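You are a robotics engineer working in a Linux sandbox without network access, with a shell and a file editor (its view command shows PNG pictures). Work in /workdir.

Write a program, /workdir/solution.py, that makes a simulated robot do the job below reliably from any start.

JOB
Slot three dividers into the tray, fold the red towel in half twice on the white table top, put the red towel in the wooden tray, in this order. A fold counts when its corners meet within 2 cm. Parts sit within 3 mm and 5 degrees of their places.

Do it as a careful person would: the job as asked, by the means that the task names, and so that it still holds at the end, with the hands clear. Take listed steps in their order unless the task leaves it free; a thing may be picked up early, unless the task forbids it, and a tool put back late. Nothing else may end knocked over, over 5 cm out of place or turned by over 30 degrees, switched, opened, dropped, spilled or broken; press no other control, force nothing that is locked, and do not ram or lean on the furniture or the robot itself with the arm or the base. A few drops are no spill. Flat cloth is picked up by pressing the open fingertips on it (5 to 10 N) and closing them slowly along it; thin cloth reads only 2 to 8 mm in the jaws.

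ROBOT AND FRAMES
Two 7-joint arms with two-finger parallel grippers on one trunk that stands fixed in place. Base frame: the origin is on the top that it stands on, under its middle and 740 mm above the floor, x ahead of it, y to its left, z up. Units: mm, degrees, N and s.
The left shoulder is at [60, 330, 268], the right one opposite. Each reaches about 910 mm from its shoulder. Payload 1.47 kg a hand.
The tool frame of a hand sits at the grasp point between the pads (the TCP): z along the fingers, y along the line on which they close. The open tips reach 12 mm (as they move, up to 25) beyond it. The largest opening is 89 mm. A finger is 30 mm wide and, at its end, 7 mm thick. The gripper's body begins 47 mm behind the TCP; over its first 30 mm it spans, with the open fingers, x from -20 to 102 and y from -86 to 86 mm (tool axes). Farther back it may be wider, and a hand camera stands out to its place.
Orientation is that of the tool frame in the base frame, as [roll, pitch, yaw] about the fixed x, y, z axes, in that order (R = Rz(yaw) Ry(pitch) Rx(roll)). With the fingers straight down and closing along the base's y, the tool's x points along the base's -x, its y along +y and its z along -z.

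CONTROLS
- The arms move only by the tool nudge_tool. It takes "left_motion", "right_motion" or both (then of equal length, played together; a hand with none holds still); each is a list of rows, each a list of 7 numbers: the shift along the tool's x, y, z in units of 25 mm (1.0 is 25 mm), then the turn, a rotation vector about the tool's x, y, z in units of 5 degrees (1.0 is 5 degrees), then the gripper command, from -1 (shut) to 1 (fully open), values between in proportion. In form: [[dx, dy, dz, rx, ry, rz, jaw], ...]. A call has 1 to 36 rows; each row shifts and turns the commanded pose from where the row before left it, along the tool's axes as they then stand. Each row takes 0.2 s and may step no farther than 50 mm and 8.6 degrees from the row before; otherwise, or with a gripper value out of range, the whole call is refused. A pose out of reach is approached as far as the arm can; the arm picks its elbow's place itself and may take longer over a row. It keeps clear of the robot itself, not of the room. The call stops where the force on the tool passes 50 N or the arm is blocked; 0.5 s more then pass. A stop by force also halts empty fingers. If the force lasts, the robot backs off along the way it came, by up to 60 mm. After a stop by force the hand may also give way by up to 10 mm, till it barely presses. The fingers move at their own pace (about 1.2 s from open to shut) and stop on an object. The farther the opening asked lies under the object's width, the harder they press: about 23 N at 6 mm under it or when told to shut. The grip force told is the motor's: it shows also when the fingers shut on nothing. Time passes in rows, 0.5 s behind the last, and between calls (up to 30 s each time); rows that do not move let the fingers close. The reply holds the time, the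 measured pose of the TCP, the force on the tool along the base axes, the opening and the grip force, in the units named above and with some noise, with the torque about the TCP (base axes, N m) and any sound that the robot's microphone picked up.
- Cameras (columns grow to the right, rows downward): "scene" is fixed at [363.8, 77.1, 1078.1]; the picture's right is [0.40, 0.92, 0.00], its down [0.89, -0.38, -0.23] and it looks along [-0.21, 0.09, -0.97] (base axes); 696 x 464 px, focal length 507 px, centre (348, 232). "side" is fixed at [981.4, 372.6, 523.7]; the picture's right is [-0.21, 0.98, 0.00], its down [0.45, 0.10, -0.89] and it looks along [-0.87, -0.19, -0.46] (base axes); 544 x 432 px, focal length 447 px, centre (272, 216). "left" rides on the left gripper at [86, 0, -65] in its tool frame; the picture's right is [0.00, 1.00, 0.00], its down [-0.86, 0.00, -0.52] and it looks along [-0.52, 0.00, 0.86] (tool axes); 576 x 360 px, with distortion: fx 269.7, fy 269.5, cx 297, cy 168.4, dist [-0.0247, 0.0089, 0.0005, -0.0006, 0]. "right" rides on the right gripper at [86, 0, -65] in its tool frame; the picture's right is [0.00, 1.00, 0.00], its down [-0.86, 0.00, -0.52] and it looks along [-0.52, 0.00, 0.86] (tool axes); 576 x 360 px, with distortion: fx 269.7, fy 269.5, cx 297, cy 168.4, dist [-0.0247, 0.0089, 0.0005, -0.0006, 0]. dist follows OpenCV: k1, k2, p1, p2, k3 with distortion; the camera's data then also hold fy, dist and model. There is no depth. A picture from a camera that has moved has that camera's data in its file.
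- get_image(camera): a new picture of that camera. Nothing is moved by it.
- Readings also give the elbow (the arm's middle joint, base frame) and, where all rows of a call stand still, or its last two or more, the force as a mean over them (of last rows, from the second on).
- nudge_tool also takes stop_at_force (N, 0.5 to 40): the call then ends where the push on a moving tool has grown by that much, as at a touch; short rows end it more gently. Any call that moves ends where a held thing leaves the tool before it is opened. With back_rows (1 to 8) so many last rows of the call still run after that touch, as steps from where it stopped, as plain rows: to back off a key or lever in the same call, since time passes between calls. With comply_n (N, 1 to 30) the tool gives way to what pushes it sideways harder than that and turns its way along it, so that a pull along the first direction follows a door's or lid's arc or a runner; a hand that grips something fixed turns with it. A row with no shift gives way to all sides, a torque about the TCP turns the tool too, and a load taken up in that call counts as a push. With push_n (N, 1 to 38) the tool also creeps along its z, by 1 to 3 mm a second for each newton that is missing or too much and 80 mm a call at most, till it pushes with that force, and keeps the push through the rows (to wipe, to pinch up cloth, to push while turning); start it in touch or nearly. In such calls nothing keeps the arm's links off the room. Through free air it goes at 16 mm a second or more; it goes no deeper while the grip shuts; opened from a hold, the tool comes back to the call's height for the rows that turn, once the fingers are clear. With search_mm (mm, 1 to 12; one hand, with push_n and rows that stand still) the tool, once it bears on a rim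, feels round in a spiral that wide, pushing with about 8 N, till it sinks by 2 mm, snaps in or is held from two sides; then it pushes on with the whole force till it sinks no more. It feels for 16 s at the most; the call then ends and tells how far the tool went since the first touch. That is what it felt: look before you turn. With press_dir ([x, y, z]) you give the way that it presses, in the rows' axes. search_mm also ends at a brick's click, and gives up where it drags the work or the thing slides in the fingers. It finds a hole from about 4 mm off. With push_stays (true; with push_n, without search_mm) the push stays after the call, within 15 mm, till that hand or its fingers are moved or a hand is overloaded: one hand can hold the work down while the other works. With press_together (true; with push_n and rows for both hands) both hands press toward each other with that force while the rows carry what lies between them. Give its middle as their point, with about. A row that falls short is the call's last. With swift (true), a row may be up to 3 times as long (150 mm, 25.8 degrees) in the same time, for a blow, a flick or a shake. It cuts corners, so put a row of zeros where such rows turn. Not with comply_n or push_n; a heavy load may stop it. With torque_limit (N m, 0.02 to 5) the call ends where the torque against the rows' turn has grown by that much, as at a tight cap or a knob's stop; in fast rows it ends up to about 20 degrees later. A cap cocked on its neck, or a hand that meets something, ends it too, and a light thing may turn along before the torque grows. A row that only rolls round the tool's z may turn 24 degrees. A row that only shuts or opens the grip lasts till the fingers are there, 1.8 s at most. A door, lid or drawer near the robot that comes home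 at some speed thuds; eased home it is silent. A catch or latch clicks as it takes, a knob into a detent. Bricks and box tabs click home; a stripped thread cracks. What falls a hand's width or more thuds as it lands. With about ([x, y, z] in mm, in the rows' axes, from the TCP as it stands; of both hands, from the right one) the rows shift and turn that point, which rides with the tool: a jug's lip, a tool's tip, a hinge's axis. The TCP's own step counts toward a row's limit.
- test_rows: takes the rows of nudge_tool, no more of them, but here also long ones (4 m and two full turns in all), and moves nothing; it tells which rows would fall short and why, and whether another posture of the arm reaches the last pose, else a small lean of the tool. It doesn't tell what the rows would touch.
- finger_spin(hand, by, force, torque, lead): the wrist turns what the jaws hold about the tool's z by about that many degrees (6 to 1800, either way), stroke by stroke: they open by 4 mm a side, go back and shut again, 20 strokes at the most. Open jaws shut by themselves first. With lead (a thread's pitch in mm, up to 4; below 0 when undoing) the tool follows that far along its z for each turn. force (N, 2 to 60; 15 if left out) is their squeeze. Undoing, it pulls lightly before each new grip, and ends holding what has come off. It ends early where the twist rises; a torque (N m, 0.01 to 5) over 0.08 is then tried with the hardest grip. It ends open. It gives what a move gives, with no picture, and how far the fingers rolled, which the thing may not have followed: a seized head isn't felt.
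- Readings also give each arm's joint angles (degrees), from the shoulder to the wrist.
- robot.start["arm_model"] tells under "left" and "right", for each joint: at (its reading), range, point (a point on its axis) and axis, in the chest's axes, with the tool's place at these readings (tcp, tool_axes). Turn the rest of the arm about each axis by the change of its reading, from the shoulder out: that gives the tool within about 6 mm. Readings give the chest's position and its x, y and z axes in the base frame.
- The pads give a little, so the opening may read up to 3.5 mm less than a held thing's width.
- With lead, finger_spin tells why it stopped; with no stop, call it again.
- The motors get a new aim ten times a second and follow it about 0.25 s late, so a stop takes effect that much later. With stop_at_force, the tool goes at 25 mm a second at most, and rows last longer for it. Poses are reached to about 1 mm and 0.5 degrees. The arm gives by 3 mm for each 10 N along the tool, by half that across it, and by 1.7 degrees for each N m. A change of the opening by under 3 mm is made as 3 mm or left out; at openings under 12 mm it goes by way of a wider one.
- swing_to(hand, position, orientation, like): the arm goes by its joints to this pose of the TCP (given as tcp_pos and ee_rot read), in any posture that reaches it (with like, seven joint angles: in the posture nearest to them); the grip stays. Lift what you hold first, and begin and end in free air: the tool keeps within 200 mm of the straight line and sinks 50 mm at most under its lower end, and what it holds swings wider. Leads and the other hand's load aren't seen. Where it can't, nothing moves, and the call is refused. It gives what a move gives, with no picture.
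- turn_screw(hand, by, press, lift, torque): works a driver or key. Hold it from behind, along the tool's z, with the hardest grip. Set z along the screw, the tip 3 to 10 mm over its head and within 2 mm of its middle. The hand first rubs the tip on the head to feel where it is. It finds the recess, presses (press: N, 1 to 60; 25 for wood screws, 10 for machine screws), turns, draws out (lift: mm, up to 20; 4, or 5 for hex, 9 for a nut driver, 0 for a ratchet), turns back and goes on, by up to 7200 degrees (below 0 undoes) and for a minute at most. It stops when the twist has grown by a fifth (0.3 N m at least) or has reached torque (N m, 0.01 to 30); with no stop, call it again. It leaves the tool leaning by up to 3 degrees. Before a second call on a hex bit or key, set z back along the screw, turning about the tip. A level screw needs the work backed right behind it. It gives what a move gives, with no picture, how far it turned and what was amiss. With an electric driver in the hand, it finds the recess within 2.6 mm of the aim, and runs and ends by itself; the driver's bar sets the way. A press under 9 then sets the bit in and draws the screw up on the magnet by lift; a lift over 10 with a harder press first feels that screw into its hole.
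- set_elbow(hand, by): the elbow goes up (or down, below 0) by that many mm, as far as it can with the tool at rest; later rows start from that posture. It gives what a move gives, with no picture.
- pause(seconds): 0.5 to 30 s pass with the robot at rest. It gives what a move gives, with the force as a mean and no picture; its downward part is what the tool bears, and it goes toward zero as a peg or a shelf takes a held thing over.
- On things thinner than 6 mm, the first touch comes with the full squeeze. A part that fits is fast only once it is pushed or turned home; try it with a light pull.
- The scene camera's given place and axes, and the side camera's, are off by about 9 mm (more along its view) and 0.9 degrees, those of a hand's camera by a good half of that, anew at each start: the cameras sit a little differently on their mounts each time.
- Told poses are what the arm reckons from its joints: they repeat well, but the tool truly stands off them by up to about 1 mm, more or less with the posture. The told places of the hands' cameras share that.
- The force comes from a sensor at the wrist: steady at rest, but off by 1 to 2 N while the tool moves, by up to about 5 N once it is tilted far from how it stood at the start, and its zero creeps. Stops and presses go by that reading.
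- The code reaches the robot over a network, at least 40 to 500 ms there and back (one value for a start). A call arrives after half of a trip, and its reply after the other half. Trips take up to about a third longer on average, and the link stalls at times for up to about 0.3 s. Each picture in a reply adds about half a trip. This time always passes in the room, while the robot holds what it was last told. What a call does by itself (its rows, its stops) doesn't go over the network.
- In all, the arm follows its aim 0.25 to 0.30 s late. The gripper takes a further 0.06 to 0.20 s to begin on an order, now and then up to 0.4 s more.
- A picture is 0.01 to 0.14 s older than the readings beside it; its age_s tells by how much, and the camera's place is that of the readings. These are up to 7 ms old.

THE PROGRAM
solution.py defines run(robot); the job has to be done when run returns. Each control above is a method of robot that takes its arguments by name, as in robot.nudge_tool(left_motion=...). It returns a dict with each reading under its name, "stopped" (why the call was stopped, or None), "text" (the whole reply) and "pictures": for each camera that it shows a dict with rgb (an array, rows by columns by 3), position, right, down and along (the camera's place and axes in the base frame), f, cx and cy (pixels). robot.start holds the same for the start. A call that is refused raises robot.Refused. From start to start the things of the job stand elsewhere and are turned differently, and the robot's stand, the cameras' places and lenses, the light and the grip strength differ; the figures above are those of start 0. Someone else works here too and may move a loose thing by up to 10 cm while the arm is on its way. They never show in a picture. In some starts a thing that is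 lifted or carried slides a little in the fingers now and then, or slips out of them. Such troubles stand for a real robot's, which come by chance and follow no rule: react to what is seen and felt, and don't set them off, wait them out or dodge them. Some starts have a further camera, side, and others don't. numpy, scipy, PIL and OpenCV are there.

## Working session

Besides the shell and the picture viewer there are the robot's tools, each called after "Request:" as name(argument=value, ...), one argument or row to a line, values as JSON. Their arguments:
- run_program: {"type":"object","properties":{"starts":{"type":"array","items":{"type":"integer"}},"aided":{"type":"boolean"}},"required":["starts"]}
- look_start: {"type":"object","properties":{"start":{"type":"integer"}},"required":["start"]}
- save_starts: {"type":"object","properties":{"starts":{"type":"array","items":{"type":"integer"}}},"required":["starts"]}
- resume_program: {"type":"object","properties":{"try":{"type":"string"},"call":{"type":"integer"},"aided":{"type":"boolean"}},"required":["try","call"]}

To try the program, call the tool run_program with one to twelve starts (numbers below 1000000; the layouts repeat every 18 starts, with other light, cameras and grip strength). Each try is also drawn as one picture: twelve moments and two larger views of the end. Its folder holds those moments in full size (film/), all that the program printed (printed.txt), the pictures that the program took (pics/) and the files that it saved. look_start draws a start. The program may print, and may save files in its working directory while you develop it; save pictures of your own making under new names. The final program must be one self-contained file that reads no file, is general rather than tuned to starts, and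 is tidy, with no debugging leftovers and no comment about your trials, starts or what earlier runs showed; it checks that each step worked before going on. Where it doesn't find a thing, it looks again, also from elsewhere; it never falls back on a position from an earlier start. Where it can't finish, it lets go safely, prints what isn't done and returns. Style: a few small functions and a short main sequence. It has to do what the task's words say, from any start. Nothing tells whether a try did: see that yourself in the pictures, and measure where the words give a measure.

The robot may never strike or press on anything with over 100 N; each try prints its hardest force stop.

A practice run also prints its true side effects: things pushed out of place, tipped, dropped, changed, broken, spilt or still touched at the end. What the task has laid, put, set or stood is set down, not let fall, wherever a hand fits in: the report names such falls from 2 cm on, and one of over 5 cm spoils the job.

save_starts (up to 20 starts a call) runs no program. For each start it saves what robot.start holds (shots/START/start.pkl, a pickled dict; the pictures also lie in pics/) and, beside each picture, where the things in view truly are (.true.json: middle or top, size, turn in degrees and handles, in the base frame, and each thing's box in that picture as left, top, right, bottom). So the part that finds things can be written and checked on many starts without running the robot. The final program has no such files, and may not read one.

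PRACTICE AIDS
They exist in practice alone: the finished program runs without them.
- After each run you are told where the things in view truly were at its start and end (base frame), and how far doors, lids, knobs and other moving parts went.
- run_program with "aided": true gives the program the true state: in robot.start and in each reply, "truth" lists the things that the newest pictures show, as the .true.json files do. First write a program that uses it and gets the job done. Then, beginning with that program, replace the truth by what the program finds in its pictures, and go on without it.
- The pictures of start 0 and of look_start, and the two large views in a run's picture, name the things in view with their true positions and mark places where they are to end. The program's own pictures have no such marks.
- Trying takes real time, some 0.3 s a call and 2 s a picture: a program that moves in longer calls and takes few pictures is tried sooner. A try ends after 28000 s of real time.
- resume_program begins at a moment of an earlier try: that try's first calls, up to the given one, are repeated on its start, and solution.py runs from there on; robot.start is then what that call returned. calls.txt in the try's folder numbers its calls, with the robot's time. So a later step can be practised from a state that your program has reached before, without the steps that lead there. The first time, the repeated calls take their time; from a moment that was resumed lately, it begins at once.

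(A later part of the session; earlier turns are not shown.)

```bash
cd /workdir; cat dev/lib1.py; cat dev/mk.sh; cat dev/dbg.py
```

```text
from collections import namedtuple
from functools import cached_property
from itertools import chain, product

import numpy as np
import cv2
from scipy.ndimage import gaussian_filter1d, map_coordinates, minimum_filter1d
from scipy.optimize import least_squares
from scipy.spatial.transform import Rotation

HANDS = ('left', 'right')
SHOULDER = {'left': np.array([60., 330.]), 'right': np.array([60., -330.])}
OTHER = {'left': 'right', 'right': 'left'}
SIDE = {'left': 1, 'right': -1}
OPEN = 89.


class Setback(Exception):
    """A step that didn't work out."""


def need(condition, otherwise):
    if not condition:
        raise Setback(otherwise)


def wrap(angle, period=360.):
    return (angle + period / 2) % period - period / 2


def heading_near(line, heading):
    """Of a line's two ways, the one nearer to a heading."""
    return heading + wrap(line - heading, 180)


def bearing(v):
    return np.degrees(np.arctan2(v[1], v[0]))


def unit(angle):
    return np.array([np.cos(np.radians(angle)), np.sin(np.radians(angle))])


def quadrant(angle):
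    """A way and the way to its left, as columns."""
    return unit(angle + np.array([0, 90]))


def attitude(heading, pitch=0., roll=0.):
    """Tool axes: fingers down, camera side toward `heading`, fingers swung that way by `pitch` and to its left by `roll`."""
    return Rotation.from_euler('ZXY', [heading, 180 + roll, pitch], degrees=True).as_matrix()


def angles_of(axes):
    heading, roll, pitch = Rotation.from_matrix(axes @ attitude(0)).as_euler('ZXY', degrees=True)
    return np.array([heading, -pitch, roll])


def full(pose):
    return np.r_[pose, 0., 0.][:6]


def lean(hand, point):
    """Outward tilt of the tool for points that an upright tool doesn't reach."""
    v = point[:2] - SHOULDER[hand]
    beyond = max(0., np.hypot(np.hypot(*v) - 76, point[2] - 22) - 625)
    within = max(0., np.interp(point[2], [40, 160], [215, 290]) - np.hypot(*v)) * min(1., 1.3 * unit(bearing(v))[0] ** 2)
    return Rotation.from_rotvec(np.r_[unit(bearing(v) - 90), 0] * (.28 * beyond - .2 * within), degrees=True).as_matrix()


def tool_axes(hand, pose):
    return lean(hand, pose) @ attitude(*pose[3:])


def pose_of(hand, point, axes):
    return np.r_[point, angles_of(lean(hand, point).T @ axes)]


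class Rig:
    def __init__(self, robot):
        self.robot, self.state = robot, robot.start
        self.jaw = {hand: OPEN for hand in HANDS}
        self.mount = {}

    def call(self, name, **args):
        reply = getattr(self.robot, name)(**args)
        if 't' in reply:
            self.state = reply
        return reply

    def read(self, hand, what):
        return np.array(self.state[f'{hand}_{what}'], float)

    def holds(self, hand):
        return self.jaw[hand] == 0 and self.read(hand, 'gripper_width') > .45

    def holders(self):
        return [hand for hand in HANDS if self.holds(hand)]

    def axes(self, hand):
        return Rotation.from_euler('xyz', self.read(hand, 'ee_rot'), degrees=True).as_matrix()

    def pose(self, hand):
        """[x, y, z, heading, pitch, roll]"""
        return pose_of(hand, self.read(hand, 'tcp_pos'), self.axes(hand))

    def polar(self, hand, pose):
        v = pose[:2] - SHOULDER[hand]
        return np.array([np.hypot(*v), bearing(v), pose[2], wrap(pose[3] - bearing(v)), *pose[4:]])

    def path(self, hand, goal, arc, n):
        a, b = self.polar(hand, self.pose(hand)), self.polar(hand, goal)
        s = np.linspace(0, 1, n + 1)[:, None]
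        q = a + (b - a) * s
        xy = SHOULDER[hand] + q[:, :1] * unit(q[:, 1]).T if arc else self.pose(hand)[:2] * (1 - s) + goal[:2] * s
        return np.c_[xy, q[:, 2], q[:, 1] + q[:, 3], q[:, 4:]]

    def follow(self, paths, **options):
        """Run the hands through lists of poses, in step."""
        frames = {hand: [(self.read(hand, 'tcp_pos'), self.axes(hand))] + [(pose[:3], tool_axes(hand, pose)) for pose in path]
                  for hand, path in paths.items()}
        legs = [[(q - p, R, Rotation.from_matrix(R.T @ Q).as_rotvec(degrees=True)) for (p, R), (q, Q) in zip(f, f[1:])]
                for f in frames.values()]
        rows = []
        for leg in zip(*legs):
            n = int(max(max(np.linalg.norm(shift) / 49, np.linalg.norm(spin) / 8.4) for shift, _, spin in leg)) + 1
            rows += [[np.r_[shift @ R @ turn(spin * i / n) / 25 / n, spin / 5 / n, 2 * self.jaw[hand] / OPEN - 1].tolist()
                      for hand, (shift, R, spin) in zip(paths, leg)] for i in range(n)]
        for i in range(0, len(rows), 36):
            motions = {f'{hand}_motion': list(motion) for hand, motion in zip(paths, zip(*rows[i:i + 36]))}
            stopped = self.call('nudge_tool', **motions, **options)['stopped']
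            if stopped:
                return stopped

    def move(self, goals, step=45., arc=False, **options):
        """Move hands to their goals together, straight or round their shoulders; tells whether they got there."""
        goals = {hand: full(goal) for hand, goal in goals.items()}
        for _ in range(3):
            legs = np.concatenate([np.diff(self.path(hand, goal, arc, 20), axis=0) for hand, goal in goals.items()])
            n = int(20 * max(np.linalg.norm(legs[:, :3], axis=1).max() / step, np.abs(legs[:, 3:]).sum(1).max() / 7.5)) + 1
            holding = self.holders()
            stopped = self.follow({hand: self.path(hand, goal, arc, n)[1:] for hand, goal in goals.items()}, **options)
            if not stopped or 'left the tool' not in stopped or self.holders() != holding:
                break
        return not stopped and all(np.linalg.norm(self.pose(hand)[:3] - goal[:3]) < 15 for hand, goal in goals.items())

    def shift(self, hand, z, step=30., **options):
        pose = self.pose(hand)
        pose[2] = z
        return self.move({hand: pose}, step, **options)

    def posture(self, hand, pose):
        """Joint angles for a pose, with the elbow in the upright plane through the shoulder."""
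        model = self.robot.start['arm_model'][hand]
        points, axes = np.array(model['point']), np.array(model['axis'])
        target = pose[:3] - self.robot.start['chest position']

        def miss(free):
            turns = Rotation.from_rotvec(axes * (np.insert(free, 2, 0) - model['at'])[:, None], degrees=True).as_matrix()
            p, R = np.array(model['tcp']), np.array(model['tool_axes']).T
            for point, turn in zip(points[::-1], turns[::-1]):
                p, R = point + turn @ (p - point), turn @ R
            return np.r_[p - target, 100 * (R - tool_axes(hand, pose)).ravel()]

        sign = -axes[0, 2]
        _, azimuth, _, twist = self.polar(hand, pose)[:4]
        return np.insert(least_squares(miss, [-sign * azimuth, -10, 130, 0, 60, sign * twist]).x, 2, 0)

    def swing(self, hand, goal, spin=0.):
        """Go to a pose by the joints, or straight in from the free middle; `spin` turns the shoulder under an upright upper arm."""
        def reached(pose):
            angles = Rotation.from_matrix(tool_axes(hand, pose)).as_euler('xyz', degrees=True)
            like = self.posture(hand, pose) + spin * np.array([1, 0, -1, 0, 0, 0, 0])
            try:
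                return self.call('swing_to', hand=hand, position=pose[:3].tolist(), orientation=angles.tolist(), like=like.tolist())
            except self.robot.Refused as e:
                log('REFUSED', hand, pose, e) #D
                return None

        goal = full(goal)
        sweep = abs(self.polar(hand, goal)[1] - self.polar(hand, self.pose(hand))[1])
        if not all(map(reached, self.path(hand, goal, True, int(sweep // 70) + 1)[1:])):
            if goal[1] * SIDE[hand] < 0:
                reached(np.r_[270, .35 * goal[1], max(goal[2], 170), goal[3:]])
            self.move({hand: goal}, arc=goal[1] * SIDE[hand] > 0, stop_at_force=10)

    def grip(self, openings, rows=1, drift=(0., 0.), roll=0., **options):
        """Set the jaws, while the hands shift by `drift` on the level and the fingers swing that way by `roll`."""
        motions = {}
        for hand, opening in openings.items():
            shift = np.r_[drift, 0] @ self.axes(hand) / 25 / rows
            steps = np.linspace(self.jaw[hand], opening, rows + 1)[1:]
            motions[f'{hand}_motion'] = [np.r_[shift, roll * np.sign(shift[1]) / 5 / rows, 0, 0, 2 * s / OPEN - 1].tolist() for s in steps]
            self.jaw[hand] = opening
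        return self.call('nudge_tool', **motions, **options)['stopped']

    def calibrate(self):
        """Park the hands and find out how their cameras sit."""
        for hand in sorted(HANDS, key=lambda hand: -SIDE[hand] * self.pose(hand)[1]):
            self.park(hand)
            self.mount[hand] = find_mount([shot['pictures'][hand] for shot in (self.robot.start, self.call('get_image', camera=hand))])[0]

    def picture(self, hand):
        data = self.call('get_image', camera=hand)['pictures'][hand]
        tool, mount = np.array([data['right'], data['down'], data['along']]).T @ LENS_AXES, self.mount[hand]
        return Picture(data, self.read(hand, 'tcp_pos') + tool @ (LENS_AT + mount[:3]), LENS_AXES @ (tool @ turn(mount[3:])).T)

    def look(self, hand, spot, height, heading=0., pitch=12.):
        """Picture from `height` above `spot`, between the open fingers."""
        if self.jaw[hand] != OPEN:
            self.grip({hand: OPEN})
        self.swing(hand, [*(np.r_[spot[:2], height] - attitude(heading, pitch) @ LENS_AT), heading, pitch])
        return self.picture(hand)

    def park(self, hand):
        self.swing(hand, [*(SHOULDER[hand] + 300 * unit(30 * SIDE[hand])), 400, 0, 10])

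    def stand_clear(self, hand):
        """Park with the upper arm upright, which leaves the most room beside the arm's foot."""
        pose = [*(SHOULDER[hand] + 460 * unit(20 * SIDE[hand])), 440, 20 * SIDE[hand]]
        if np.linalg.norm(self.pose(hand)[:3] - pose[:3]) > 10:
            self.swing(hand, pose, 85 * SIDE[hand])
#!/bin/bash
cd /workdir; cat dev/lib1.py dev/cam.py dev/tv.py dev/dv.py dev/dbg.py $(for f in "$@"; do echo dev/$f.py; done) > solution.py; python3 -m py_compile solution.py && python3 -m pyflakes solution.py 2>/dev/null | grep undefined


import pickle, json, time, sys
np.set_printoptions(precision=1, suppress=True, linewidth=200)
_LOG = open('log.txt', 'w'); _N = [0]; _C = [0]
np.set_printoptions(legacy='1.25')
def log(*a): print(*a, file=_LOG, flush=True)
def things(rig, name): return [t for t in getattr(rig, 'truth', []) if t['name'] == name]
def tw(rig, tag=''):
    t = things(rig, 'red towel')
    log('  T', tag, 't', rig.state['t'], 'call', _C[0], t and (np.array(t[0]['own_corners']).astype(int).tolist(), t[0]['lies_open'], t[0]['top_z'], 'spread', int(np.linalg.norm(np.array(t[0]['own_corners'])[:, None] - t[0]['own_corners'], axis=2).max())))
_picture = Rig.picture
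def _saved(rig, hand, tag=None):
    pic = _picture(rig, hand); _N[0] += 1
    f = sys._getframe(1)
    while f.f_code.co_name in ('look', 'view', 'survey', '<dictcomp>', '<listcomp>'): f = f.f_back
    tag = tag or f.f_code.co_name.replace('_', '')
    pickle.dump({**rig.state, 'pictures': {hand: pic.data}, 'truth': getattr(rig, 'truth', []), 'place': (pic.position, pic.axes)}, open(f'snap_{_N[0]:03d}_{hand}_{tag}.pkl', 'wb'))
    log('  P', _N[0], tag, 'call', _C[0]) if any(k in tag for k in ('tray', 'divider', 'lookouts')) else tw(rig, f'#{_N[0]} {tag}')
    return pic
Rig.picture = _saved
def show(rig, tag=''):
    log('  S', tag, 't', rig.state['t'], 'call', _C[0], *[f"| {h[0]} {rig.pose(h).round().astype(int)} F{rig.state[h+'_wrist_force']} w{rig.state[h+'_gripper_width']}" for h in HANDS], (rig.state['stopped'] or '')[:60])
def resumed(robot):
    g = Rig(robot); start = int(__import__('os').getcwd().split('start')[-1])
    S0 = pickle.load(open(f'/workdir/shots/{start}/start.pkl', 'rb'))
    robot.start['arm_model'] = S0['arm_model']
    g.mount = {h: find_mount([S0['pictures'][h]])[0] for h in HANDS}
    g.jaw = {h: (0 if g.read(h, 'grasp_force') > 5 else float(g.read(h, 'gripper_width'))) for h in HANDS}
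    return g
_call = Rig.call
def _logged(self, name, **args):
    _C[0] += 1
    r = _call(self, name, **args)
    if 'truth' in r: self.truth = r['truth']
    for h in HANDS:
        if h + '_elbow' in r and r[h + '_elbow'][0] < -160: log('ELBOW', name, h, r[h + '_elbow'], [int(v) for v in r[h + '_joint angles']])
    if r.get('stopped') and 'as was asked' not in r['stopped']: log('STOP', r.get('t'), r['stopped'][:150])
    for line in r.get('text', '').split('\n'):
        if ('short' in line or 'out of reach' in line) and name != 'get_image': log('SHORT', r.get('t'), line[:200])
    return r
Rig.call = _logged
def truth(g, tag):
    r = g.call('get_image', camera='scene'); _N[0] += 1
    pickle.dump({**g.state, **r}, open(f'snap_{_N[0]:03d}_scene_{tag}.pkl', 'wb'))
    tw(g, f'#{_N[0]} {tag}'); t = things(g, 'red towel')
    return np.array(t[0]['own_corners']) if t else None
def guarded(f):
    def run(robot):
        try: f(robot)
        except Exception:
            import traceback; log(traceback.format_exc()[-1500:]); print('crashed')
    return run
START = int(__import__('os').getcwd().split('start')[-1]) if 'start' in __import__('os').getcwd() else -1
def variant():
    n = json.load(open('/workdir/dev/var.json')); json.dump(n + 1, open('/workdir/dev/var.json', 'w')); log('VARIANT', n)
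    return n
def dv(rig, hand=None):
    for t in things(rig, 'tray divider') + [t for t in things(rig, 'wooden tray') if 'centre' in t]:
        if hand and t['name'] == 'tray divider' and t['centre'][2] < 60: continue
        log('   true', t['name'][:4], t['centre'], t['yaw'], t['tilt'], hand and t['name'] == 'tray divider' and rig.axes(hand).T @ (t['centre'] - rig.read(hand, 'tcp_pos')) or '' if False else (rig.axes(hand).T @ (t['centre'] - rig.read(hand, 'tcp_pos')) if hand else ''))
```

```bash
cd /workdir; cat dev/cam.py dev/tv.py
```

```text
# ---------------------------------------------------------------- cameras
LENS_AT = np.array([86., 0., -64.5])
LENS_AXES = np.array([[0., 1., 0.], [-.856, 0., -.517], [-.517, 0., .856]])
FINGER = np.array([[[-12.6, 43.67, -20], [-12.6, 43.67, 6]], [[-10, 43.73, 11.2], [10, 43.55, 10.92]],
                   [[16.8, 46.9, 10.5], [16.8, 48.9, 10.55]], [[17.5, 50.3, 7], [17.5, 50.3, 0]],
                   [[10, 56.8, -9], [10, 56.9, -18]]])       # outline of an open finger as its camera sees it


def turn(rotvec):
    return Rotation.from_rotvec(rotvec, degrees=True).as_matrix()


class Picture:
    def __init__(self, data, position, axes):
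        self.data, self.position, self.axes = data, position, axes

    @cached_property
    def gray(self):
        return cv2.GaussianBlur(self.data['rgb'].astype(np.float32).mean(2), (0, 0), .6)

    @cached_property
    def colour(self):
        """Per pixel: log brightness, redness and yellowness, all zero on the white table."""
        L = np.log(cv2.GaussianBlur(self.data['rgb'].astype(np.float32), (0, 0), .7) + 4)
        light, red, yellow = L.mean(2), L[..., 0] - L[..., 1], L[..., 1] - L[..., 2]
        white = light > np.percentile(light, 80)
        return [c - np.median(c[white]) for c in (light, red, yellow)]

    @cached_property
    def pale(self):
        """Per pixel: about 1 on the dividers' pale wood and 0 on all else."""
        light, red, yellow = self.colour
        return np.maximum((yellow - 1.5 * red) * np.exp(light) / .15, -.2)

    @cached_property
    def brown(self):
        light, red, _ = self.colour
        return np.float32((light < -.45) & (np.abs(cv2.blur(red, (3, 3)) - .36) < .24))

    def project(self, points):
        d = self.data
        Y = (points - self.position) @ self.axes.T
        x, y = (Y[..., i] / np.maximum(Y[..., 2], 1e-3) for i in (0, 1))
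        k1, k2, p1, p2, _ = d['dist']
        r2 = np.minimum(x * x + y * y, 4)
        g = 1 + r2 * (k1 + r2 * k2)
        return np.stack([d['f'] * (x * g + 2 * p1 * x * y + p2 * (r2 + 2 * x * x)) + d['cx'],
                         d['fy'] * (y * g + p1 * (r2 + 2 * y * y) + 2 * p2 * x * y) + d['cy']], -1)

    def rays(self, pixels):
        d = self.data
        K = np.array([[d['f'], 0, d['cx']], [0, d['fy'], d['cy']], [0, 0, 1]])
        flat = cv2.undistortPoints(np.array(pixels, float).reshape(-1, 1, 2), K, np.array(d['dist'], float))[:, 0]
        rays = np.c_[flat, np.ones(len(flat))] @ self.axes
        return rays / np.linalg.norm(rays, axis=1, keepdims=True)

    def hit(self, pixels, z):
        """Points at height z that these pixels show."""
        rays = self.rays(pixels)
        return self.position + rays * ((z - self.position[2]) / rays[:, 2:])


def meeting(origins, rays):
    """The point nearest to some rays, and its mean distance from them."""
    across = [np.eye(3) - np.outer(ray, ray) for ray in rays]
    point = np.linalg.solve(sum(across), sum(A @ origin for A, origin in zip(across, origins)))
    return point, np.mean([np.linalg.norm(A @ (point - origin)) for A, origin in zip(across, origins)])


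def pick(image, pixels):
    """Values of an image at pixel places; NaN outside of it."""
    flat = pixels.reshape(-1, 2).T[::-1]
    return map_coordinates(image, flat, order=1, cval=np.nan).reshape(pixels.shape[:-1])


def along(segments, spacing, least=2):
    """Points on line segments, and for each a point a little farther on."""
    points = [(a + (b - a) * s, a + (b - a) * (s + .001)) for a, b in segments
              for n in [int(np.linalg.norm(b - a) / spacing) + least] for s in (np.arange(n) + .5) / n]
    return np.array(points).transpose(1, 0, 2)


def normals(pixels, onward):
    t = onward - pixels
    return t[:, ::-1] * [1, -1] / np.linalg.norm(t, axis=1, keepdims=True)


def steepest(image, pixels, normal, reach):
    """Places near `pixels` where the image rises most steeply along `normal`, and that slope."""
    s = np.arange(-reach - .5, reach + .6, .25)
    profile = pick(image, pixels[:, None] + normal[:, None] * s[:, None])
    slope = gaussian_filter1d(np.nan_to_num(np.gradient(profile, .25, axis=1)), 2.5, axis=1)
    k, i = slope[:, 1:-1].argmax(1) + 1, np.arange(len(pixels))
    a, b, c = slope[i, k - 1], slope[i, k], slope[i, k + 1]
    offset = s[k] + .25 * np.clip((a - c) / np.minimum(2 * (a - 2 * b + c), -1e-9), -1, 1)
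    return pixels + normal * offset[:, None], b * np.isfinite(profile).all(1)


def fit_edges(views, guess, reaches, prior, least):
    """Fit parameters so that model edges lie on rising edges of images; gives them and the share of edge found.

    `views` lists (image, model); model(q) gives pixels on the edges and pixels a little farther on, clockwise.
    """
    q = np.array(guess, float)
    for reach in reaches:
        found = []
        for image, model in views:
            pixels, onward = model(q)
            normal = normals(pixels, onward)
            found.append((model, normal, *steepest(image, pixels, normal, reach)))

        def miss(p):
            return np.concatenate([((model(p)[0] - seen) * normal).sum(1) * (slope > least)
                                   for model, normal, seen, slope in found] + [(p - guess) * prior])

        fit = least_squares(miss, q, loss='cauchy', f_scale=reach / 6, diff_step=1e-5, max_nfev=30)
        q = fit.x
    slopes = np.concatenate([f[3] for f in found])
    return q, np.sum((slopes > least) & (np.abs(fit.fun[:len(slopes)]) < .8)) / max(1, np.sum(slopes != 0))


def find_mount(shots):
    """Shift and turn of a hand camera on its mount, from pictures of its own open fingers."""
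    outline = along(np.r_[FINGER, FINGER[:, ::-1] * [1, -1, 1]], 1.2)

    def model(m):
        return Picture(shots[0], LENS_AT + m[:3], LENS_AXES @ turn(m[3:]).T).project(outline)

    images = [Picture(shot, None, None).gray for shot in shots]
    light, normal = np.log(np.max(images, axis=0) + 5), normals(*model(np.zeros(6)))

    def contrast(m):
        pixels = model(m)[0]
        return np.nansum(np.minimum(pick(light, pixels + 4 * normal) - pick(light, pixels - 4 * normal), .4))

    shifts = product(range(-14, 15, 2), range(-14, 15, 2), range(-12, 13, 4))
    guess = max((np.r_[LENS_AXES.T @ shift, 0, 0, 0] for shift in shifts), key=contrast)
    return fit_edges([(image, model) for image in images], guess, (7, 4, 2.5), [0, 0, 0, .6, .6, .6], 3)


def box(*size):
    return np.array(list(product((-.5, .5), repeat=3))) * size


def outline_of(pic, corners, middle, axes):
    """The edges of a convex body that bound it in a picture, clockwise, in the body's own axes."""
    Y = (middle + corners @ axes.T - pic.position) @ pic.axes.T
    hull = cv2.convexHull((Y[:, :2] / Y[:, 2:]).astype(np.float32), returnPoints=False)[:, 0]
    return np.stack([corners[hull], corners[np.roll(hull, -1)]], 1)


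# ---------------------------------------------------------------- seeing the towel
LONG, SHORT, CHECK = 430., 320., 45.
MARGINS = ((39, 29), (39, 19), (29, 19), (29, 29))    # per corner: first stripe along its long and its short edge
Corner = namedtuple('Corner', 'point inward name flaw gap')


def lifted(xy, z):
    return np.concatenate([xy, np.full(np.shape(xy)[:-1] + (1,), z)], -1)


def grid(xs, ys):
    return np.stack(np.meshgrid(xs, ys, indexing='ij'), -1).astype(float)


def redness(pic, xy, z=2.):
    _, red, yellow = pic.colour
    return pick(red - yellow * .8, pic.project(lifted(xy, z)))


def towel_outline(pic, z=2.):
    """The towel's outline at height z, a point every millimetre."""
    xy = grid(np.arange(-100, 650, 1.), np.arange(-760, 760, 1.))
    mask = (redness(pic, xy, z) > .42).astype(np.uint8)
    mask = cv2.morphologyEx(mask, cv2.MORPH_OPEN, np.ones((3, 3)))
    mask = cv2.morphologyEx(mask, cv2.MORPH_CLOSE, cv2.getStructuringElement(cv2.MORPH_ELLIPSE, (23, 23)))
    contours = [c for c in cv2.findContours(mask, cv2.RETR_EXTERNAL, cv2.CHAIN_APPROX_NONE)[0] if cv2.contourArea(c) > 900]
    need(contours, 'the towel is not in view')
    contour = max(contours, key=cv2.contourArea)[:, 0]
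    points = gaussian_filter1d(xy[contour[:, 1], contour[:, 0]], 1., axis=0, mode='wrap')
    way = np.r_[0, np.cumsum(np.linalg.norm(np.diff(points, axis=0), axis=1))]
    points = np.stack([np.interp(np.arange(way[-1]), way, c) for c in points.T], 1)
    return points[::int(np.sign(cv2.contourArea(points.astype(np.float32), True)))]


def tips(outline, arm=30):
    """The outline's sharp convex points, each with the bearing that leads inward."""
    behind, ahead = np.roll(outline, arm, 0) - outline, np.roll(outline, -arm, 0) - outline
    angle = (bearing(behind.T) - bearing(ahead.T)) % 360
    sharp = (angle == minimum_filter1d(angle, arm + 5, mode='wrap')) & (angle < 135)
    return zip(outline[sharp], (bearing(ahead.T) + angle / 2)[sharp])


def plaid(s, first):
    """Redness at distance s inside an edge whose first stripe lies at `first`."""
    return (.25 + .75 * np.clip((np.abs(wrap(s - first, CHECK)) - 5.2) / 4 + .5, 0, 1)) * np.clip(s / 3 + .5, 0, 1)


def trailing_corner(pic, middle, side):
    """Of the outline's tips that point ahead on one side of the middle, the best match of a corner; `flaw` is under 1 for a true one."""
    s, wide = np.arange(-14, 72., 2), np.arange(-52, 86., 2)
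    mask = np.float32((s[:, None] + s > 30) | (np.minimum(s[:, None], s) < -2))
    kinds = [(name, np.float32(np.outer(*[plaid(s, first) for first in margins[::-side]]))) for name, margins in enumerate(MARGINS)]
    outline, found = towel_outline(pic), [Corner(None, 0, 0, np.inf, 0)]
    for tip, inward in tips(outline):
        for angle in inward + np.arange(-26, 27, 2) if tip[0] > 280 and -15 < (tip[1] - middle) * side < 170 and unit(inward)[0] < -.4 else ():
            ways = quadrant(angle - 45).T
            patch = np.nan_to_num(redness(pic, tip + grid(wide, wide) @ ways), nan=.6)
            patch = np.float32(np.clip(patch / max(.5, np.percentile(patch[30:, 30:], 80)), 0, 1))
            power = cv2.matchTemplate(patch ** 2, mask, cv2.TM_CCORR)
            for name, pattern in kinds:
                errors = power - 2 * cv2.matchTemplate(patch, pattern * mask, cv2.TM_CCORR) + np.sum(pattern ** 2 * mask)
                error, _, at, _ = cv2.minMaxLoc(errors)
                point = tip + (2 * np.array(at[::-1]) + wide[0] - s[0]) @ ways
                found.append(Corner(point, wrap(angle), name, np.sqrt(max(error, 0) / mask.sum()) / .15,
                                    np.linalg.norm(outline - point, axis=1).min()))
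    return min(found, key=lambda corner: corner.flaw)


def red_mask(pic):
    """The largest red patch of a picture, with its pale stripes filled in."""
    _, red, yellow = pic.colour
    red = cv2.medianBlur(red - 1.2 * np.maximum(yellow, 0), 3)
    mask = cv2.morphologyEx(np.uint8(red > .13), cv2.MORPH_CLOSE, cv2.getStructuringElement(cv2.MORPH_ELLIPSE, (11, 11)))
    labels = cv2.connectedComponents(mask)[1]
    sizes = np.bincount(labels[red > .45], minlength=1)
    sizes[0] = 200
    return (labels == sizes.argmax()) & (mask > 0)


def hanging_tips(pic):
    """Rays to the lowest points of the towel, lowest first, in a picture that is upside down."""
    mask = red_mask(pic)
    rows = gaussian_filter1d(np.where(mask.any(0), mask.argmax(0), 360.), .7) + 1e-6 * np.arange(mask.shape[1])
    columns = np.flatnonzero((rows == minimum_filter1d(rows, 25)) & mask.any(0))
    pixels = sorted(((u, mask[:, u].argmax()) for u in columns), key=lambda pixel: pixel[1])[:4]
    return pic.rays(pixels) if pixels else []


def lowest_tip(pics, axis):
    """The lowest tip of a towel that hangs about an upright axis, and how wide it looks in each picture; or None."""
    points = [meeting([pic.position for pic in pics], rays) for rays in product(*map(hanging_tips, pics))]
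    points = [(tip[2] + 5 * miss, tip) for tip, miss in points if miss < 12 and np.linalg.norm(tip[:2] - axis) < 140]
    if not points:
        return None
    tip = min(points, key=lambda point: point[0])[1]
    across = np.arange(-45, 46.)[:, None]
    return tip, [np.nansum(pick(np.float32(red_mask(pic)), pic.project(tip + [0, 0, 25] + across * pic.axes[0]))) for pic in pics]


def stripe_place(profile, s):
    """Where a profile of redness, sampled at the places s, has its pale stripes; and how clear they are."""
    wave = np.mean((np.mean(profile) - profile) * np.exp(2j * np.pi * s / CHECK)) / np.mean(profile)
    return np.angle(wave) / 2 / np.pi * CHECK, abs(wave)


def stripe_ends(pic, outline, point):
    """For each hand, where the cross stripe nearest to a point comes within 20 mm of the towel's long edge on that side."""
    def centred(at):
        s = np.arange(-CHECK, CHECK)
        place, clear = stripe_place(redness(pic, at + grid(s, np.arange(-15, 16, 3))).mean(1), s)
        log('stripe', at, place, clear) #D
        need(clear > .08, 'the towel did not lie flat')
        return at + [place, 0]

    ends = dict.fromkeys(HANDS, centred(point))
    for hand, _ in product(HANDS, range(9)):
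        room = cv2.pointPolygonTest(np.float32(outline), ends[hand], True) - 20
        ends[hand] = centred(ends[hand] + [0, SIDE[hand] * min(room, 25)])
    return ends


def outer_corner(outline, ways):
    """Where the outline's outermost edges toward two ways (columns) meet."""
    way = outline @ ways
    tip = way[way.sum(1).argmax()]
    return ways @ np.percentile(way[np.linalg.norm(way - tip, axis=1) < 35], 85, axis=0)


def rectangle(outline):
    """Middle, heading and size of the smallest rectangle round an outline, and the share of it that is filled."""
    heading = wrap(cv2.minAreaRect(np.float32(outline))[2], 90)
    low, high = np.percentile(outline @ quadrant(heading), [8, 92], axis=0)
    return quadrant(heading) @ (low + high) / 2, heading, high - low, cv2.contourArea(np.float32(outline)) / np.prod(high - low)


def corner_stack(pic, ways, name, z):
    """The folded towel's outer corner toward two ways (columns), and how far short of it corner `name` lies on top."""
    way = towel_outline(pic, z) @ ways
    tip = way[way.sum(1).argmax()]
    edges = way[np.linalg.norm(way - tip, axis=1) < 35].max(0)
    s = np.arange(CHECK) + 14
    patch = redness(pic, (edges - grid(s, s)) @ ways.T, z)
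    return ways @ edges, np.array([stripe_place(patch.mean(1 - i), s - MARGINS[name][i] - 14)[0] + 14 for i in (0, 1)])
```

```bash
cd /workdir; cat dev/div.py; cat dev/x17.py dev/x22.py dev/x19.py; cat dev/tl.sh dev/ed.py; diff dev/tow5.py dev/tow.py | head -150
```

```text
# ---------------------------------------------------------------- handling the dividers
# `side` is 1 where the tray stands on the left and -1 where it stands on the right.
CARRY = 200.    # height at which a divider clears all things, even if it hangs askew


def lookouts(rig, side):
    """Pictures from high up that cover the table between them."""
    near, far = HANDS[::side]
    for hand, x, y in ((near, 390, -40), (near, 380, 330), (near, 330, 620), (near, 520, 100), (far, 390, -330)):
        rig.stand_clear(OTHER[hand])
        yield rig.look(hand, [x, y * side], 450)


def find_tray(rig):
    for x in (400, 330, 480):
        for hand in HANDS:
            tray = see_tray(rig.look(hand, [x, 480 * SIDE[hand]], 500))
            if tray:
                return see_tray(rig.look(hand, tray.middle + [0, 60 * SIDE[hand]], 420, 90 * SIDE[hand])) or tray
    raise Setback('the tray is not in view')


def inspect_tray(rig, tray):
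    """The tray as it stands now, the dividers that are seated in it by their slots, and the picture."""
    side = int(np.sign(tray.middle[1]))
    for height in (330, 450, 330, 330):
        above = in_slot(tray, SLOTS[1]).middle + in_slot(tray, 0).axes @ [60, 0, 0]
        pic = rig.look(HANDS[::side][0], above, height, 90 * side)
        seen = see_tray(pic, tray)
        if seen and np.linalg.norm(seen.middle - tray.middle) < 25:
            return seen, {slot: in_slot(seen, slot) for slot in SLOTS if is_seated(pic, in_slot(seen, slot))}, pic
        tray = seen or find_tray(rig)
    raise Setback('the tray is not in view')


def pose_for(hold, middle, axes):
    """The tool's pose that holds a divider that way; `axes` are the divider's length, the way between the fingers and the way along them."""
    return pose_of(hold.hand, middle + axes @ [hold.offset, 0, -20 if hold.by_edges else -25], axes @ turn([0, hold.pitch, 0]))


def best_grasp(side, divider):
    """How to take a divider, and the tool's pose for it: by its edges if it lies flat, else by its faces."""
    by_edges, found = abs(divider.axes[2, 1]) > .7, []
    hands, down = HANDS[::-side if by_edges else side], divider.axes[:, 1 if by_edges else 2]
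    for (offset, pitch), hand, way in product(((30, 0), (60, 0), (80, -20)), hands, (1, -1)):
        x, z, hold = divider.axes[:, 0] * way, down * -np.sign(down[2]), Hold(hand, offset, pitch, by_edges)
        pose = pose_for(hold, divider.middle, np.c_[x, np.cross(z, x), z])
        wrist, camera = backed(pose, 180)[:2], pose[:2] + 105 * x[:2]
        own, twist = wrist - SHOULDER[hand], abs(wrap(pose[3] - bearing(wrist - SHOULDER[hand])))
        room = min(0, np.hypot(*own) - 215, 700 - np.hypot(*own), np.linalg.norm(wrist - SHOULDER[OTHER[hand]]) - 148, 2 * (145 - twist),
                   np.hypot(*wrist) - 140, max(wrist[0] - 65, wrist[1] * SIDE[hand]),
                   *[np.linalg.norm(point - post) - 105 for post in (0, *SHOULDER.values()) for point in (camera, pose[:2])])
        found.append((hands.index(hand) + offset / 100 - pitch / 10 + twist / 1000 - room, hold, pose))
    return min(found, key=lambda grasp: grasp[0])[1:]


def locate_divider(rig, side, patch, seated):
    """Look at a divider from right above it, and from both sides too if it doesn't stand upright."""
    near, far = HANDS[::side]
    hand = near if np.linalg.norm(patch[0] - SHOULDER[near]) < 720 else far
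    rig.stand_clear(OTHER[hand])

    def view(across):
        ahead = wrap(heading, 180) if np.linalg.norm(spot - SHOULDER[hand]) > 300 else heading_near(heading, bearing(spot - SHOULDER[hand]))
        return rig.look(hand, spot + quadrant(ahead) @ [30, across], 260, ahead, 20)

    for _ in range(3):
        spot, heading, _ = patch
        pic = view(0)
        patch = spot_divider(pic, spot, 260, seated, .004) or spot_divider(pic, spot, 260, seated)
        need(patch, 'a divider was lost from view')
        if np.linalg.norm(patch[0] - spot) < 12 and abs(wrap(patch[1] - heading, 180)) < 15:
            break
    spot, heading, width = patch
    if width < 25:
        return fit_divider([pic], np.r_[spot, 29], attitude(heading), (14, 7, 3, 2), [.02, .05, 3, 9, 3, .05, .1])
    pics = [pic, view(70), view(-70)]
    fits = [fit_divider(pics, pic.hit(pic.project(np.r_[spot, 30]), z)[0], attitude(heading, 0, roll), (22, 12, 6, 3, 2), [.02] * 6 + [9])
            for z in (5, 30, 55) for roll in (-45, 0, 45, 90)]
    return max(fits, key=lambda fit: fit.share)


def backed(pose, distance):
    return np.r_[pose[:3] - distance * attitude(*pose[3:])[:, 2], pose[3:]]


def bring(rig, hand, *poses, arc=False):
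    for pose in poses:
        need(rig.move({hand: pose}, 35, arc) and rig.holds(hand), 'a divider slipped or was out of reach')


def hand_over(rig, hold):
    """Pass a divider to the other hand, which takes it by its faces at the free end."""
    giver, taken = hold.hand, Hold(OTHER[hold.hand], 62, 0, False)
    rig.park(taken.hand)
    pose = pose_for(hold, np.array([310, 0, 150]), attitude(180, 0, 45 * hold.by_edges * SIDE[giver]))
    bring(rig, giver, [300, 0, CARRY, rig.pose(giver)[3], hold.pitch], pose)
    for _ in range(3):
        held = held_divider(rig.picture(giver), rig.read(giver, 'tcp_pos'), rig.axes(giver), hold)
        log('to hand over', held.middle, angles_of(held.axes), held.share); dv(rig) #D
        x, z = -held.axes[:, 0], held.axes[:, 2] * -np.sign(held.axes[2, 2])
        pose = pose_for(taken, held.middle, np.c_[x, np.cross(z, x), z])
        rig.grip({taken.hand: 50})
        rig.swing(taken.hand, backed(pose, 80) + [40, 0, 0, 0, 0, 0])
        rig.move({taken.hand: backed(pose, 60)})
        if rig.move({taken.hand: pose}, 15, stop_at_force=8):
            rig.grip({taken.hand: 0})
        show(rig, 'handed') #D
        if rig.holds(taken.hand):
            withdraw(rig, giver, 70 if hold.by_edges else 40)
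            return taken
        withdraw(rig, taken.hand, 50)
        need(rig.holds(giver), 'a divider slipped')
    raise Setback('a divider was missed by the other hand')


def withdraw(rig, hand, opening):
    """Open a hand and take it away from the other one."""
    rig.grip({hand: opening})
    rig.move({hand: backed(rig.pose(hand), 70)}, 25)
    rig.move({hand: [300, 160 * SIDE[hand], 300, rig.pose(hand)[3]]})
    rig.stand_clear(hand)


def fetch_divider(rig, side, pic, seated):
    """Get a divider that isn't seated into the hand on the tray's side, upright and held by its faces."""
    near, far = HANDS[::side]
    patches = (spot_divider(pic, pic.hit([[297, 168]], 30)[0, :2], 460, seated) for pic in chain([pic], lookouts(rig, side)))
    patch = next(filter(None, patches), None)
    need(patch, 'no further divider is in view')
    divider = locate_divider(rig, side, patch, seated)
    hold, pose = best_grasp(side, divider)
    hand, width, opening = (hold.hand, 47, 64) if hold.by_edges else (hold.hand, 6, 26)
    log('divider', divider.middle, divider.share, hold, pose); dv(rig) #D
    rig.stand_clear(OTHER[hand])
    rig.jaw[hand] = opening
    rig.swing(hand, backed(pose, 90))
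    need(rig.move({hand: backed(pose, 40)}, 25), 'a divider is out of reach')
    rig.move({hand: backed(pose, -3 * hold.by_edges)}, 5 if hold.by_edges else 12, stop_at_force=3 if hold.by_edges else 6)
    if hold.by_edges:
        rig.move({hand: backed(rig.pose(hand), 3)})
    rig.grip({hand: 0})
    show(rig, 'gripped') #D
    if abs(rig.read(hand, 'gripper_width') - width) > 4:
        rig.grip({hand: opening})
    rig.shift(hand, CARRY, 20)
    need(rig.holds(hand), 'a divider was missed')
    while hold.by_edges or hold.pitch or hold.hand == far:
        hold = hand_over(rig, hold)
    return hold


def insert_divider(rig, hold, tray, slot):
    """Lower the held divider into a slot; where it lands on a rim or rib, lift it, look again and try a little to the side."""
    hand, side, lever = hold.hand, SIDE[hold.hand], 0
    if rig.pose(hand)[1] * side < 200:
        bring(rig, hand, [360, 220 * side, CARRY, 10 * side], arc=True)
    for along, across in ((0, 0), (0, 0), (1.5, 0), (0, 1.7), (0, -1.7), (3, 0), (1.5, 3), (1.5, -3)):
        for _ in range(3):
            place, known = in_slot(tray, slot), tray
            rig.swing(hand, [*(place.middle[:2] + 30 * place.axes[:2, 0]), CARRY, bearing(place.axes[:, 0]), 10])
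            need(rig.holds(hand), 'a divider slipped')
            pic = rig.picture(hand)
            tray = see_tray(pic, known)
            need(tray, 'the tray was lost from view')
            if np.linalg.norm(tray.middle - known.middle) < 10:
                break
        tcp, axes, place = rig.read(hand, 'tcp_pos'), rig.axes(hand), in_slot(tray, slot)
        held = held_divider(pic, tcp, axes, hold)
        log('held', axes.T @ (held.middle - tcp), Rotation.from_matrix(axes.T @ held.axes).as_rotvec(degrees=True), held.share, 'place', place.middle); dv(rig, hand) #D
        need(held.share > .5 and (tcp - held.middle) @ held.axes[:, 2] > -41 and abs(held.axes[:, 0] @ axes[:, 2]) < .25, 'a divider slid in the fingers')
        back = place.axes @ held.axes.T
        seat = place.middle + place.axes @ [-along * np.sign(lever), across, 0] + back @ (tcp - held.middle)
        above, below = (pose_of(hand, seat + [0, 0, z], back @ axes) for z in (44, -4))
        bring(rig, hand, above, above)
        log('above', rig.pose(hand) - above) #D
        before = rig.read(hand, 'wrist_torque')
        rig.move({hand: below}, 4, stop_at_force=10)
        lever = (rig.read(hand, 'wrist_torque') - before) @ place.axes[:, 1]
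        show(rig, 'down %.1f lever %.2f' % (rig.pose(hand)[2] - seat[2], lever)) #D
        if rig.pose(hand)[2] < seat[2] + 8 or not rig.holds(hand):
            return rig.grip({hand: 22})
        rig.move({hand: above}, 15)
    raise Setback('a divider did not go into its slot')


def set_down(rig, hand, tray):
    """Stand a held divider on the tray's free floor, or else lower it to the table's middle, and let go."""
    if SIDE[hand] * tray.middle[1] > 0 and rig.read(hand, 'gripper_width') < 10:
        heading = heading_near(tray.heading, 0)
        pose = [*(tray.middle - 55 * unit(tray.heading) + 35 * unit(heading)), CARRY, heading]
    else:
        pose = [320, 120 * np.sign(tray.middle[1]), CARRY, -40 * SIDE[hand]]
    rig.shift(hand, CARRY)
    rig.swing(hand, pose)
    if rig.holds(hand):
        rig.shift(hand, 20, 5, stop_at_force=6)
        show(rig, 'set down') #D
        rig.grip({hand: rig.read(hand, 'gripper_width') + 20})


def slot_dividers(rig, tray):
    """Fill the tray's slots; gives the tray as it stands then."""
    side = int(np.sign(tray.middle[1]))
    for _ in range(14):
        for hand in HANDS:
            if rig.pose(hand)[2] < 140:
                rig.shift(hand, 150, 20)
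        rig.stand_clear(HANDS[::side][1])
        tray, seated, pic = inspect_tray(rig, tray)
        if len(seated) == len(SLOTS):
            return tray
        try:
            hold = fetch_divider(rig, side, pic, list(seated.values()))
            insert_divider(rig, hold, tray, next(slot for slot in SLOTS if slot not in seated))
        except Setback as setback:
            log('SETBACK', setback, rig.state['t'], _C[0]) #D
            for hand in rig.holders():
                set_down(rig, hand, tray)
    raise Setback('the dividers are not all in their slots')
@guarded
def run(robot):
    rig = Rig(robot); rig.truth = robot.start.get('truth', [])
    rig.calibrate()
    tray = slot_dividers(rig, find_tray(rig)); log('DIVIDERS', rig.state['t'], _C[0])
    side = int(np.sign(tray.middle[1]))
    for attempt in range(2):
        log('ATTEMPT', attempt, rig.state['t'], _C[0])
        try:
            packet = fold_towel(rig, side); log('FOLDED', packet, _C[0])
            tray = inspect_tray(rig, tray)[0]
            stow_towel(rig, tray, *packet); log('STOWED')
            break
        except Setback as e:
            log('SETBACK', e); truth(rig, 'setback')
    for hand in HANDS: rig.park(hand)
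def second_fold(rig, side):
    near, far = HANDS[::side]
    out, inset, pitch, tilt = {near: -1, far: 1}, {near: 10, far: P['inset']}, {near: 0, far: -10}, {near: .5, far: 1}
    rig.park(far)
    outline = towel_outline(rig.look(near, [380, MIDDLE * side], 360), 3)
    ends = {hand: outer_corner(outline, np.diag([out[hand], -side])) for hand in out}
    spots = {hand: [*(ends[hand] + [-inset[hand] * out[hand], (P['a'] + P['span'] / 2) * side]), 90 - 90 * out[hand], pitch[hand]] for hand in out}
    need(pinch(rig, spots, P['span'], P['force'], (0, side), P['roll'], P['most']), 'the doubled edge was not caught')
    span, reach = rig.pose(far)[0] - rig.pose(near)[0], ends[far][0] - rig.pose(far)[0]
    bite = np.mean([(rig.pose(hand)[1] - ends[hand][1]) * side for hand in out])
    aim = {near: np.array([210., 200 * side]), far: np.array([210. + span, 200 * side])}

    def at(short, z, roll=0):
        return {hand: [*(aim[hand] - [0, short * side]), z, 90 - 90 * out[hand], pitch[hand], -roll * side * out[hand] * tilt[hand]] for hand in out}

    R = 160 - bite
    carry(rig, [at(155, 95)])
    C = truth(rig, 'raised') #D
    if C is not None and np.sort(C[:, 2])[2] < 8: raise Setback('layer lost') #D
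    carry(rig, [at(90 + R, 162), at(160, 25 + R), at(160 - .55 * R, 25 + .55 * R)])
    seen = {hand: outer_corner(towel_outline(rig.picture(hand)), np.diag([out[hand], side])) for hand in out}
    log('seen', seen, 'bite', bite) #D
    aim = {far: seen[far] - [reach, 0], near: np.array([seen[far][0] - reach - span, seen[near][1]])}
    carry(rig, [at(bite + 16, 58, 15), at(bite - P['over'], 38, 25)], 8)
    rig.grip(dict.fromkeys(HANDS, 30), 3)
    rig.move(at(bite - 12, 85, 10), 10)
    rig.picture(far, 'released')
    aim[far] = seen[far] - [P['sweep'], 0]; aim[near] = aim[near] + [P['nearin'], 0]; pitch[far] = 0; tilt[near] = 1
    rig.jaw.update(dict.fromkeys(HANDS, 10))
    rig.move(at(P['back'], 85, -P['up']), 20)
    rig.move(at(P['back'], 50, -P['up']), 20)
    rig.move(at(P['back'], 15, -P['up']), 4, stop_at_force=3); show(rig, 'touch')
    rig.picture(far, 'pinned')
    rig.grip(dict.fromkeys(HANDS, OPEN), 16, (0, 39.5 * side), push_n=5); show(rig, 'spread')
    rig.picture(far, 'spread')
    rig.move(at(P['back'] - 40, 85), 12)
    rig.move(at(90, 220), 25)
    rig.park(far)

@guarded
def run(robot):
    rig = resumed(robot); side = 1; log('RESUMED'); P.update(a=14, span=66, force=8, inset=40, over=8, sweep=22, nearin=15, back=105, up=3); P.update(VARS[variant()]); log('VAR', P)
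    try:
        second_fold(rig, side)
        see_packet(rig, 'left', np.array([320, 115]), 6)
    except Setback as e:
        log('SETBACK', e); truth(rig, 'setback')
VARS = [{}, {}]
@guarded
def run(robot):
    rig = resumed(robot); side = 1; log('RESUMED')
    try:
        names = take_edge(rig, side); log('names', names)
        lay_out(rig, MIDDLE * side)
        first_fold(rig, side, names)
        second_fold(rig, side)
        top = names[HANDS[::side][1]]
        packet = *smooth_corner(rig, side, top), top; log('FOLDED', packet, _C[0])
        tray = inspect_tray(rig, Tray(np.array([222., 550.]), 180.))[0]
        stow_towel(rig, tray, *packet); log('STOWED')
    except Setback as e:
        log('SETBACK', e); truth(rig, 'setback')
#!/bin/bash
# towel log
for d in /workdir/runs/$1; do echo == $(basename $d); sed -n '/^DIVIDERS\|^ATTEMPT\|^RESUMED/,$p' $d/log.txt | grep -vE "takelowest|^stripe|S air|S pinched|${2:-zzzz}" | sed -e 's/array//g; s/F\[[^]]*\]//g; s/  */ /g; s/\([0-9]\.[0-9][0-9]\)[0-9]*/\1/g; s/, /,/g' | sed "s, t [0-9.]* call, c,; s,| [lr] \[ *320.-*480.400[^w]*w[0-9.]*,," | cut -c1-${3:-150}; done
class Ed:
    def __init__(s,n): s.f=f'/workdir/dev/{n}.py'; s.s=open(s.f).read()
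    def rep(s,a,b):
        assert s.s.count(a)==1,(s.s.count(a),a); s.s=s.s.replace(a,b)
    def between(s,a,b,new):
        i=s.s.index(a); j=s.s.index(b,i) if b else len(s.s); s.s=s.s[:i]+new+s.s[j:]
    def save(s): open(s.f,'w').write(s.s)
4a5
> P = dict(a=14, span=46, force=9, roll=0, most=8.5) #D
137,138c138,139
< def take_diagonal(rig, side):
<     """Pass the towel from hand to hand by its lowest tip until two opposite corners are held."""
---
> def take_diagonal(rig, side, names):
>     """Pass the towel from hand to hand by its lowest tip until two opposite corners are held; gives their distance."""
153,154c154,155
<         if length > 495:
<             return
---
>         if length > 485:
>             return length - 12
159a161
>             names.clear()
163,167c165,167
< def free_corner(rig, hand):
<     """The corner that lies farthest out on the table beside a hand that holds the towel's diagonal, or None."""
<     (x, y), pic = rig.pose(hand)[:2], rig.picture(hand)
<     near = [tip for tip, _ in tips(towel_outline(pic)) if tip[0] > x + 40 and 110 < abs(tip[1] - y) < 265]
<     return corner_near(pic, max(near, key=lambda tip: tip[0]), OTHER[hand]) if near else None
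---
> def let_go(rig, hands, middle):
>     rig.grip(dict.fromkeys(hands, 60))
>     rig.move({hand: abreast(280, middle, 420, 260, 45)[hand] for hand in hands})
170,185c170,173
< def take_edge(rig, side):
<     """From the diagonal, lay a third corner out and take it, so that a short edge is held; gives each hand's corner."""
<     middle = 140 * side
<     carry(rig, [abreast(350, middle, 490, 400)], 25)
<     carry(rig, [abreast(x, middle, 524, z) for x, z in ((545, 305), (300, 172), (260, 130))], 16)
<     free = {hand: corner for hand in HANDS if (corner := free_corner(rig, hand))}
<     log('free', free) #D
<     need(free, 'no third corner lay free')
<     # The far hand's corner ends on top, where corners 0 and 2 stay flat best.
<     keeper = min(free, key=lambda hand: free[hand].flaw + .5 * (free[hand].name % 2 == (SIDE[hand] == side)))
<     taker, spot = OTHER[keeper], free[keeper].point
<     rig.move({taker: [215 + 45 * side * SIDE[taker], middle + SIDE[taker] * 175, 70, 85 * SIDE[taker]]}, 20)
<     rig.grip({taker: 45})
<     rig.shift(taker, 170)
<     for opening, force, flaw in ((40, 7, 1.3), (46, 9, 1.7), (52, 10, 1.7)):
<         corner = corner_near(rig.look(taker, spot + [10, 0], 240, 0, 15), spot, taker)
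---
> def take_corner(rig, hand, middle, end):
>     """Pinch the trailing corner on one hand's side (`end`), with the pleat along its short edge; gives its name, or None."""
>     for opening, force, flaw in ((40, 7, 1.4), (46, 9, 1.7), (52, 10, 1.7)):
>         corner = trailing_corner(rig.look(hand, [400, middle + 60 * SIDE[end]], 240, 0, 15), middle, SIDE[end])
187,188c175,177
<         need(corner.flaw < flaw, 'no third corner lay free')
<         spot, heading = corner.point, corner.inward + 180 + 45 * SIDE[taker]
---
>         if corner.flaw > flaw:
>             return None
>         heading = wrap(corner.inward + 180 - 45 * SIDE[end])
190,192c179,180
<         if pinch(rig, {taker: [*(spot + quadrant(heading) @ (inset * [-1, SIDE[taker]])), heading]}, opening, force):
<             return {taker: corner.name, keeper: corner.name ^ 1}
<     raise Setback('the third corner was not caught')
---
>         if pinch(rig, {hand: [*(corner.point - quadrant(heading) @ (inset * [1, SIDE[end]])), heading]}, opening, force):
>             return corner.name
195,197c183,215
< def let_go(rig, middle):
<     rig.grip(dict.fromkeys(HANDS, 60))
<     rig.move(abreast(280, middle, 420, 260, 45))
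---
> def take_edge(rig, side):
>     """Get the towel from one hand into both, pinched flat at the ends of a short edge; gives the name of each hand's corner.
> 
>     Drawn onto the table by a diagonal, the towel trails its other two corners flat. Tips taken in the air are twisted, so they are given up.
>     """
>     middle, names = 140 * side, {}
>     for _ in range(5):
>         span = 425 if len(names) == 2 else take_diagonal(rig, side, names) if len(rig.holders()) < 2 else 524
>         carry(rig, [abreast(350, middle, span - 34, 400)], 25)
>         if len(names) == 2 and not variant(): #D
>             span = stretch(rig, middle, 400, 480, 400) - 8 #D
>         truth(rig, 'diagonal') #D
>         carry(rig, [abreast(x, middle, span, z) for x, z in ((545, 305), (300, 172), (195, 75))], 18)
>         if names:
>             # The far hand's corner ends on top, where corners 0 and 2 stay flat best.
>             keeper = min(names, key=lambda hand: names[hand] % 2 == (SIDE[hand] == side))
>             let_go(rig, [OTHER[keeper]], middle)
>             name = take_corner(rig, OTHER[keeper], middle, keeper)
>             if name is not None:
>                 return {OTHER[keeper]: name, keeper: name ^ 1}
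>         let_go(rig, HANDS, middle)
>         names = {}
>         for hand in HANDS[::side]:
>             name = take_corner(rig, hand, middle, hand)
>             if name is not None:
>                 names[hand] = name
>             if rig.holders() == [hand]:
>                 x, y = rig.pose(hand)[:2]
>                 carry(rig, [{hand: [x - 50, y + 80 * SIDE[hand], 85, 85 * SIDE[hand]]}], 20)
>             elif not rig.holds(hand):
>                 let_go(rig, [hand], middle)
>         need(names, 'no corner lay free')
>     raise Setback('a short edge was not caught')
209c227
<     let_go(rig, middle)
---
>     let_go(rig, HANDS, middle)
248c266
<     let_go(rig, middle)
---
>     let_go(rig, HANDS, middle)
261,262c279,280
<     spots = {hand: [*(ends[hand] + [-inset[hand] * out[hand], 23 * side]), 90 - 90 * out[hand], pitch[hand]] for hand in out}
<     need(pinch(rig, spots, 52, 7, (0, side), 3, 7.5), 'the doubled edge was not caught')
---
>     spots = {hand: [*(ends[hand] + [-inset[hand] * out[hand], (P['a'] + P['span'] / 2) * side]), 90 - 90 * out[hand], pitch[hand]] for hand in out}
>     need(pinch(rig, spots, P['span'], P['force'], (0, side), P['roll'], P['most']), 'the doubled edge was not caught')
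270c288,291
<     carry(rig, [at(180, 95), at(200, 162), at(162, 135), at(100, 85)])
---
>     carry(rig, [at(180, 95)])
>     C = truth(rig, 'raised') #D
>     if C is not None and np.sort(C[:, 2])[2] < 8: raise Setback('layer lost') #D
>     carry(rig, [at(200, 162), at(162, 135), at(100, 85)])
310d330
<     take_diagonal(rig, side)
```

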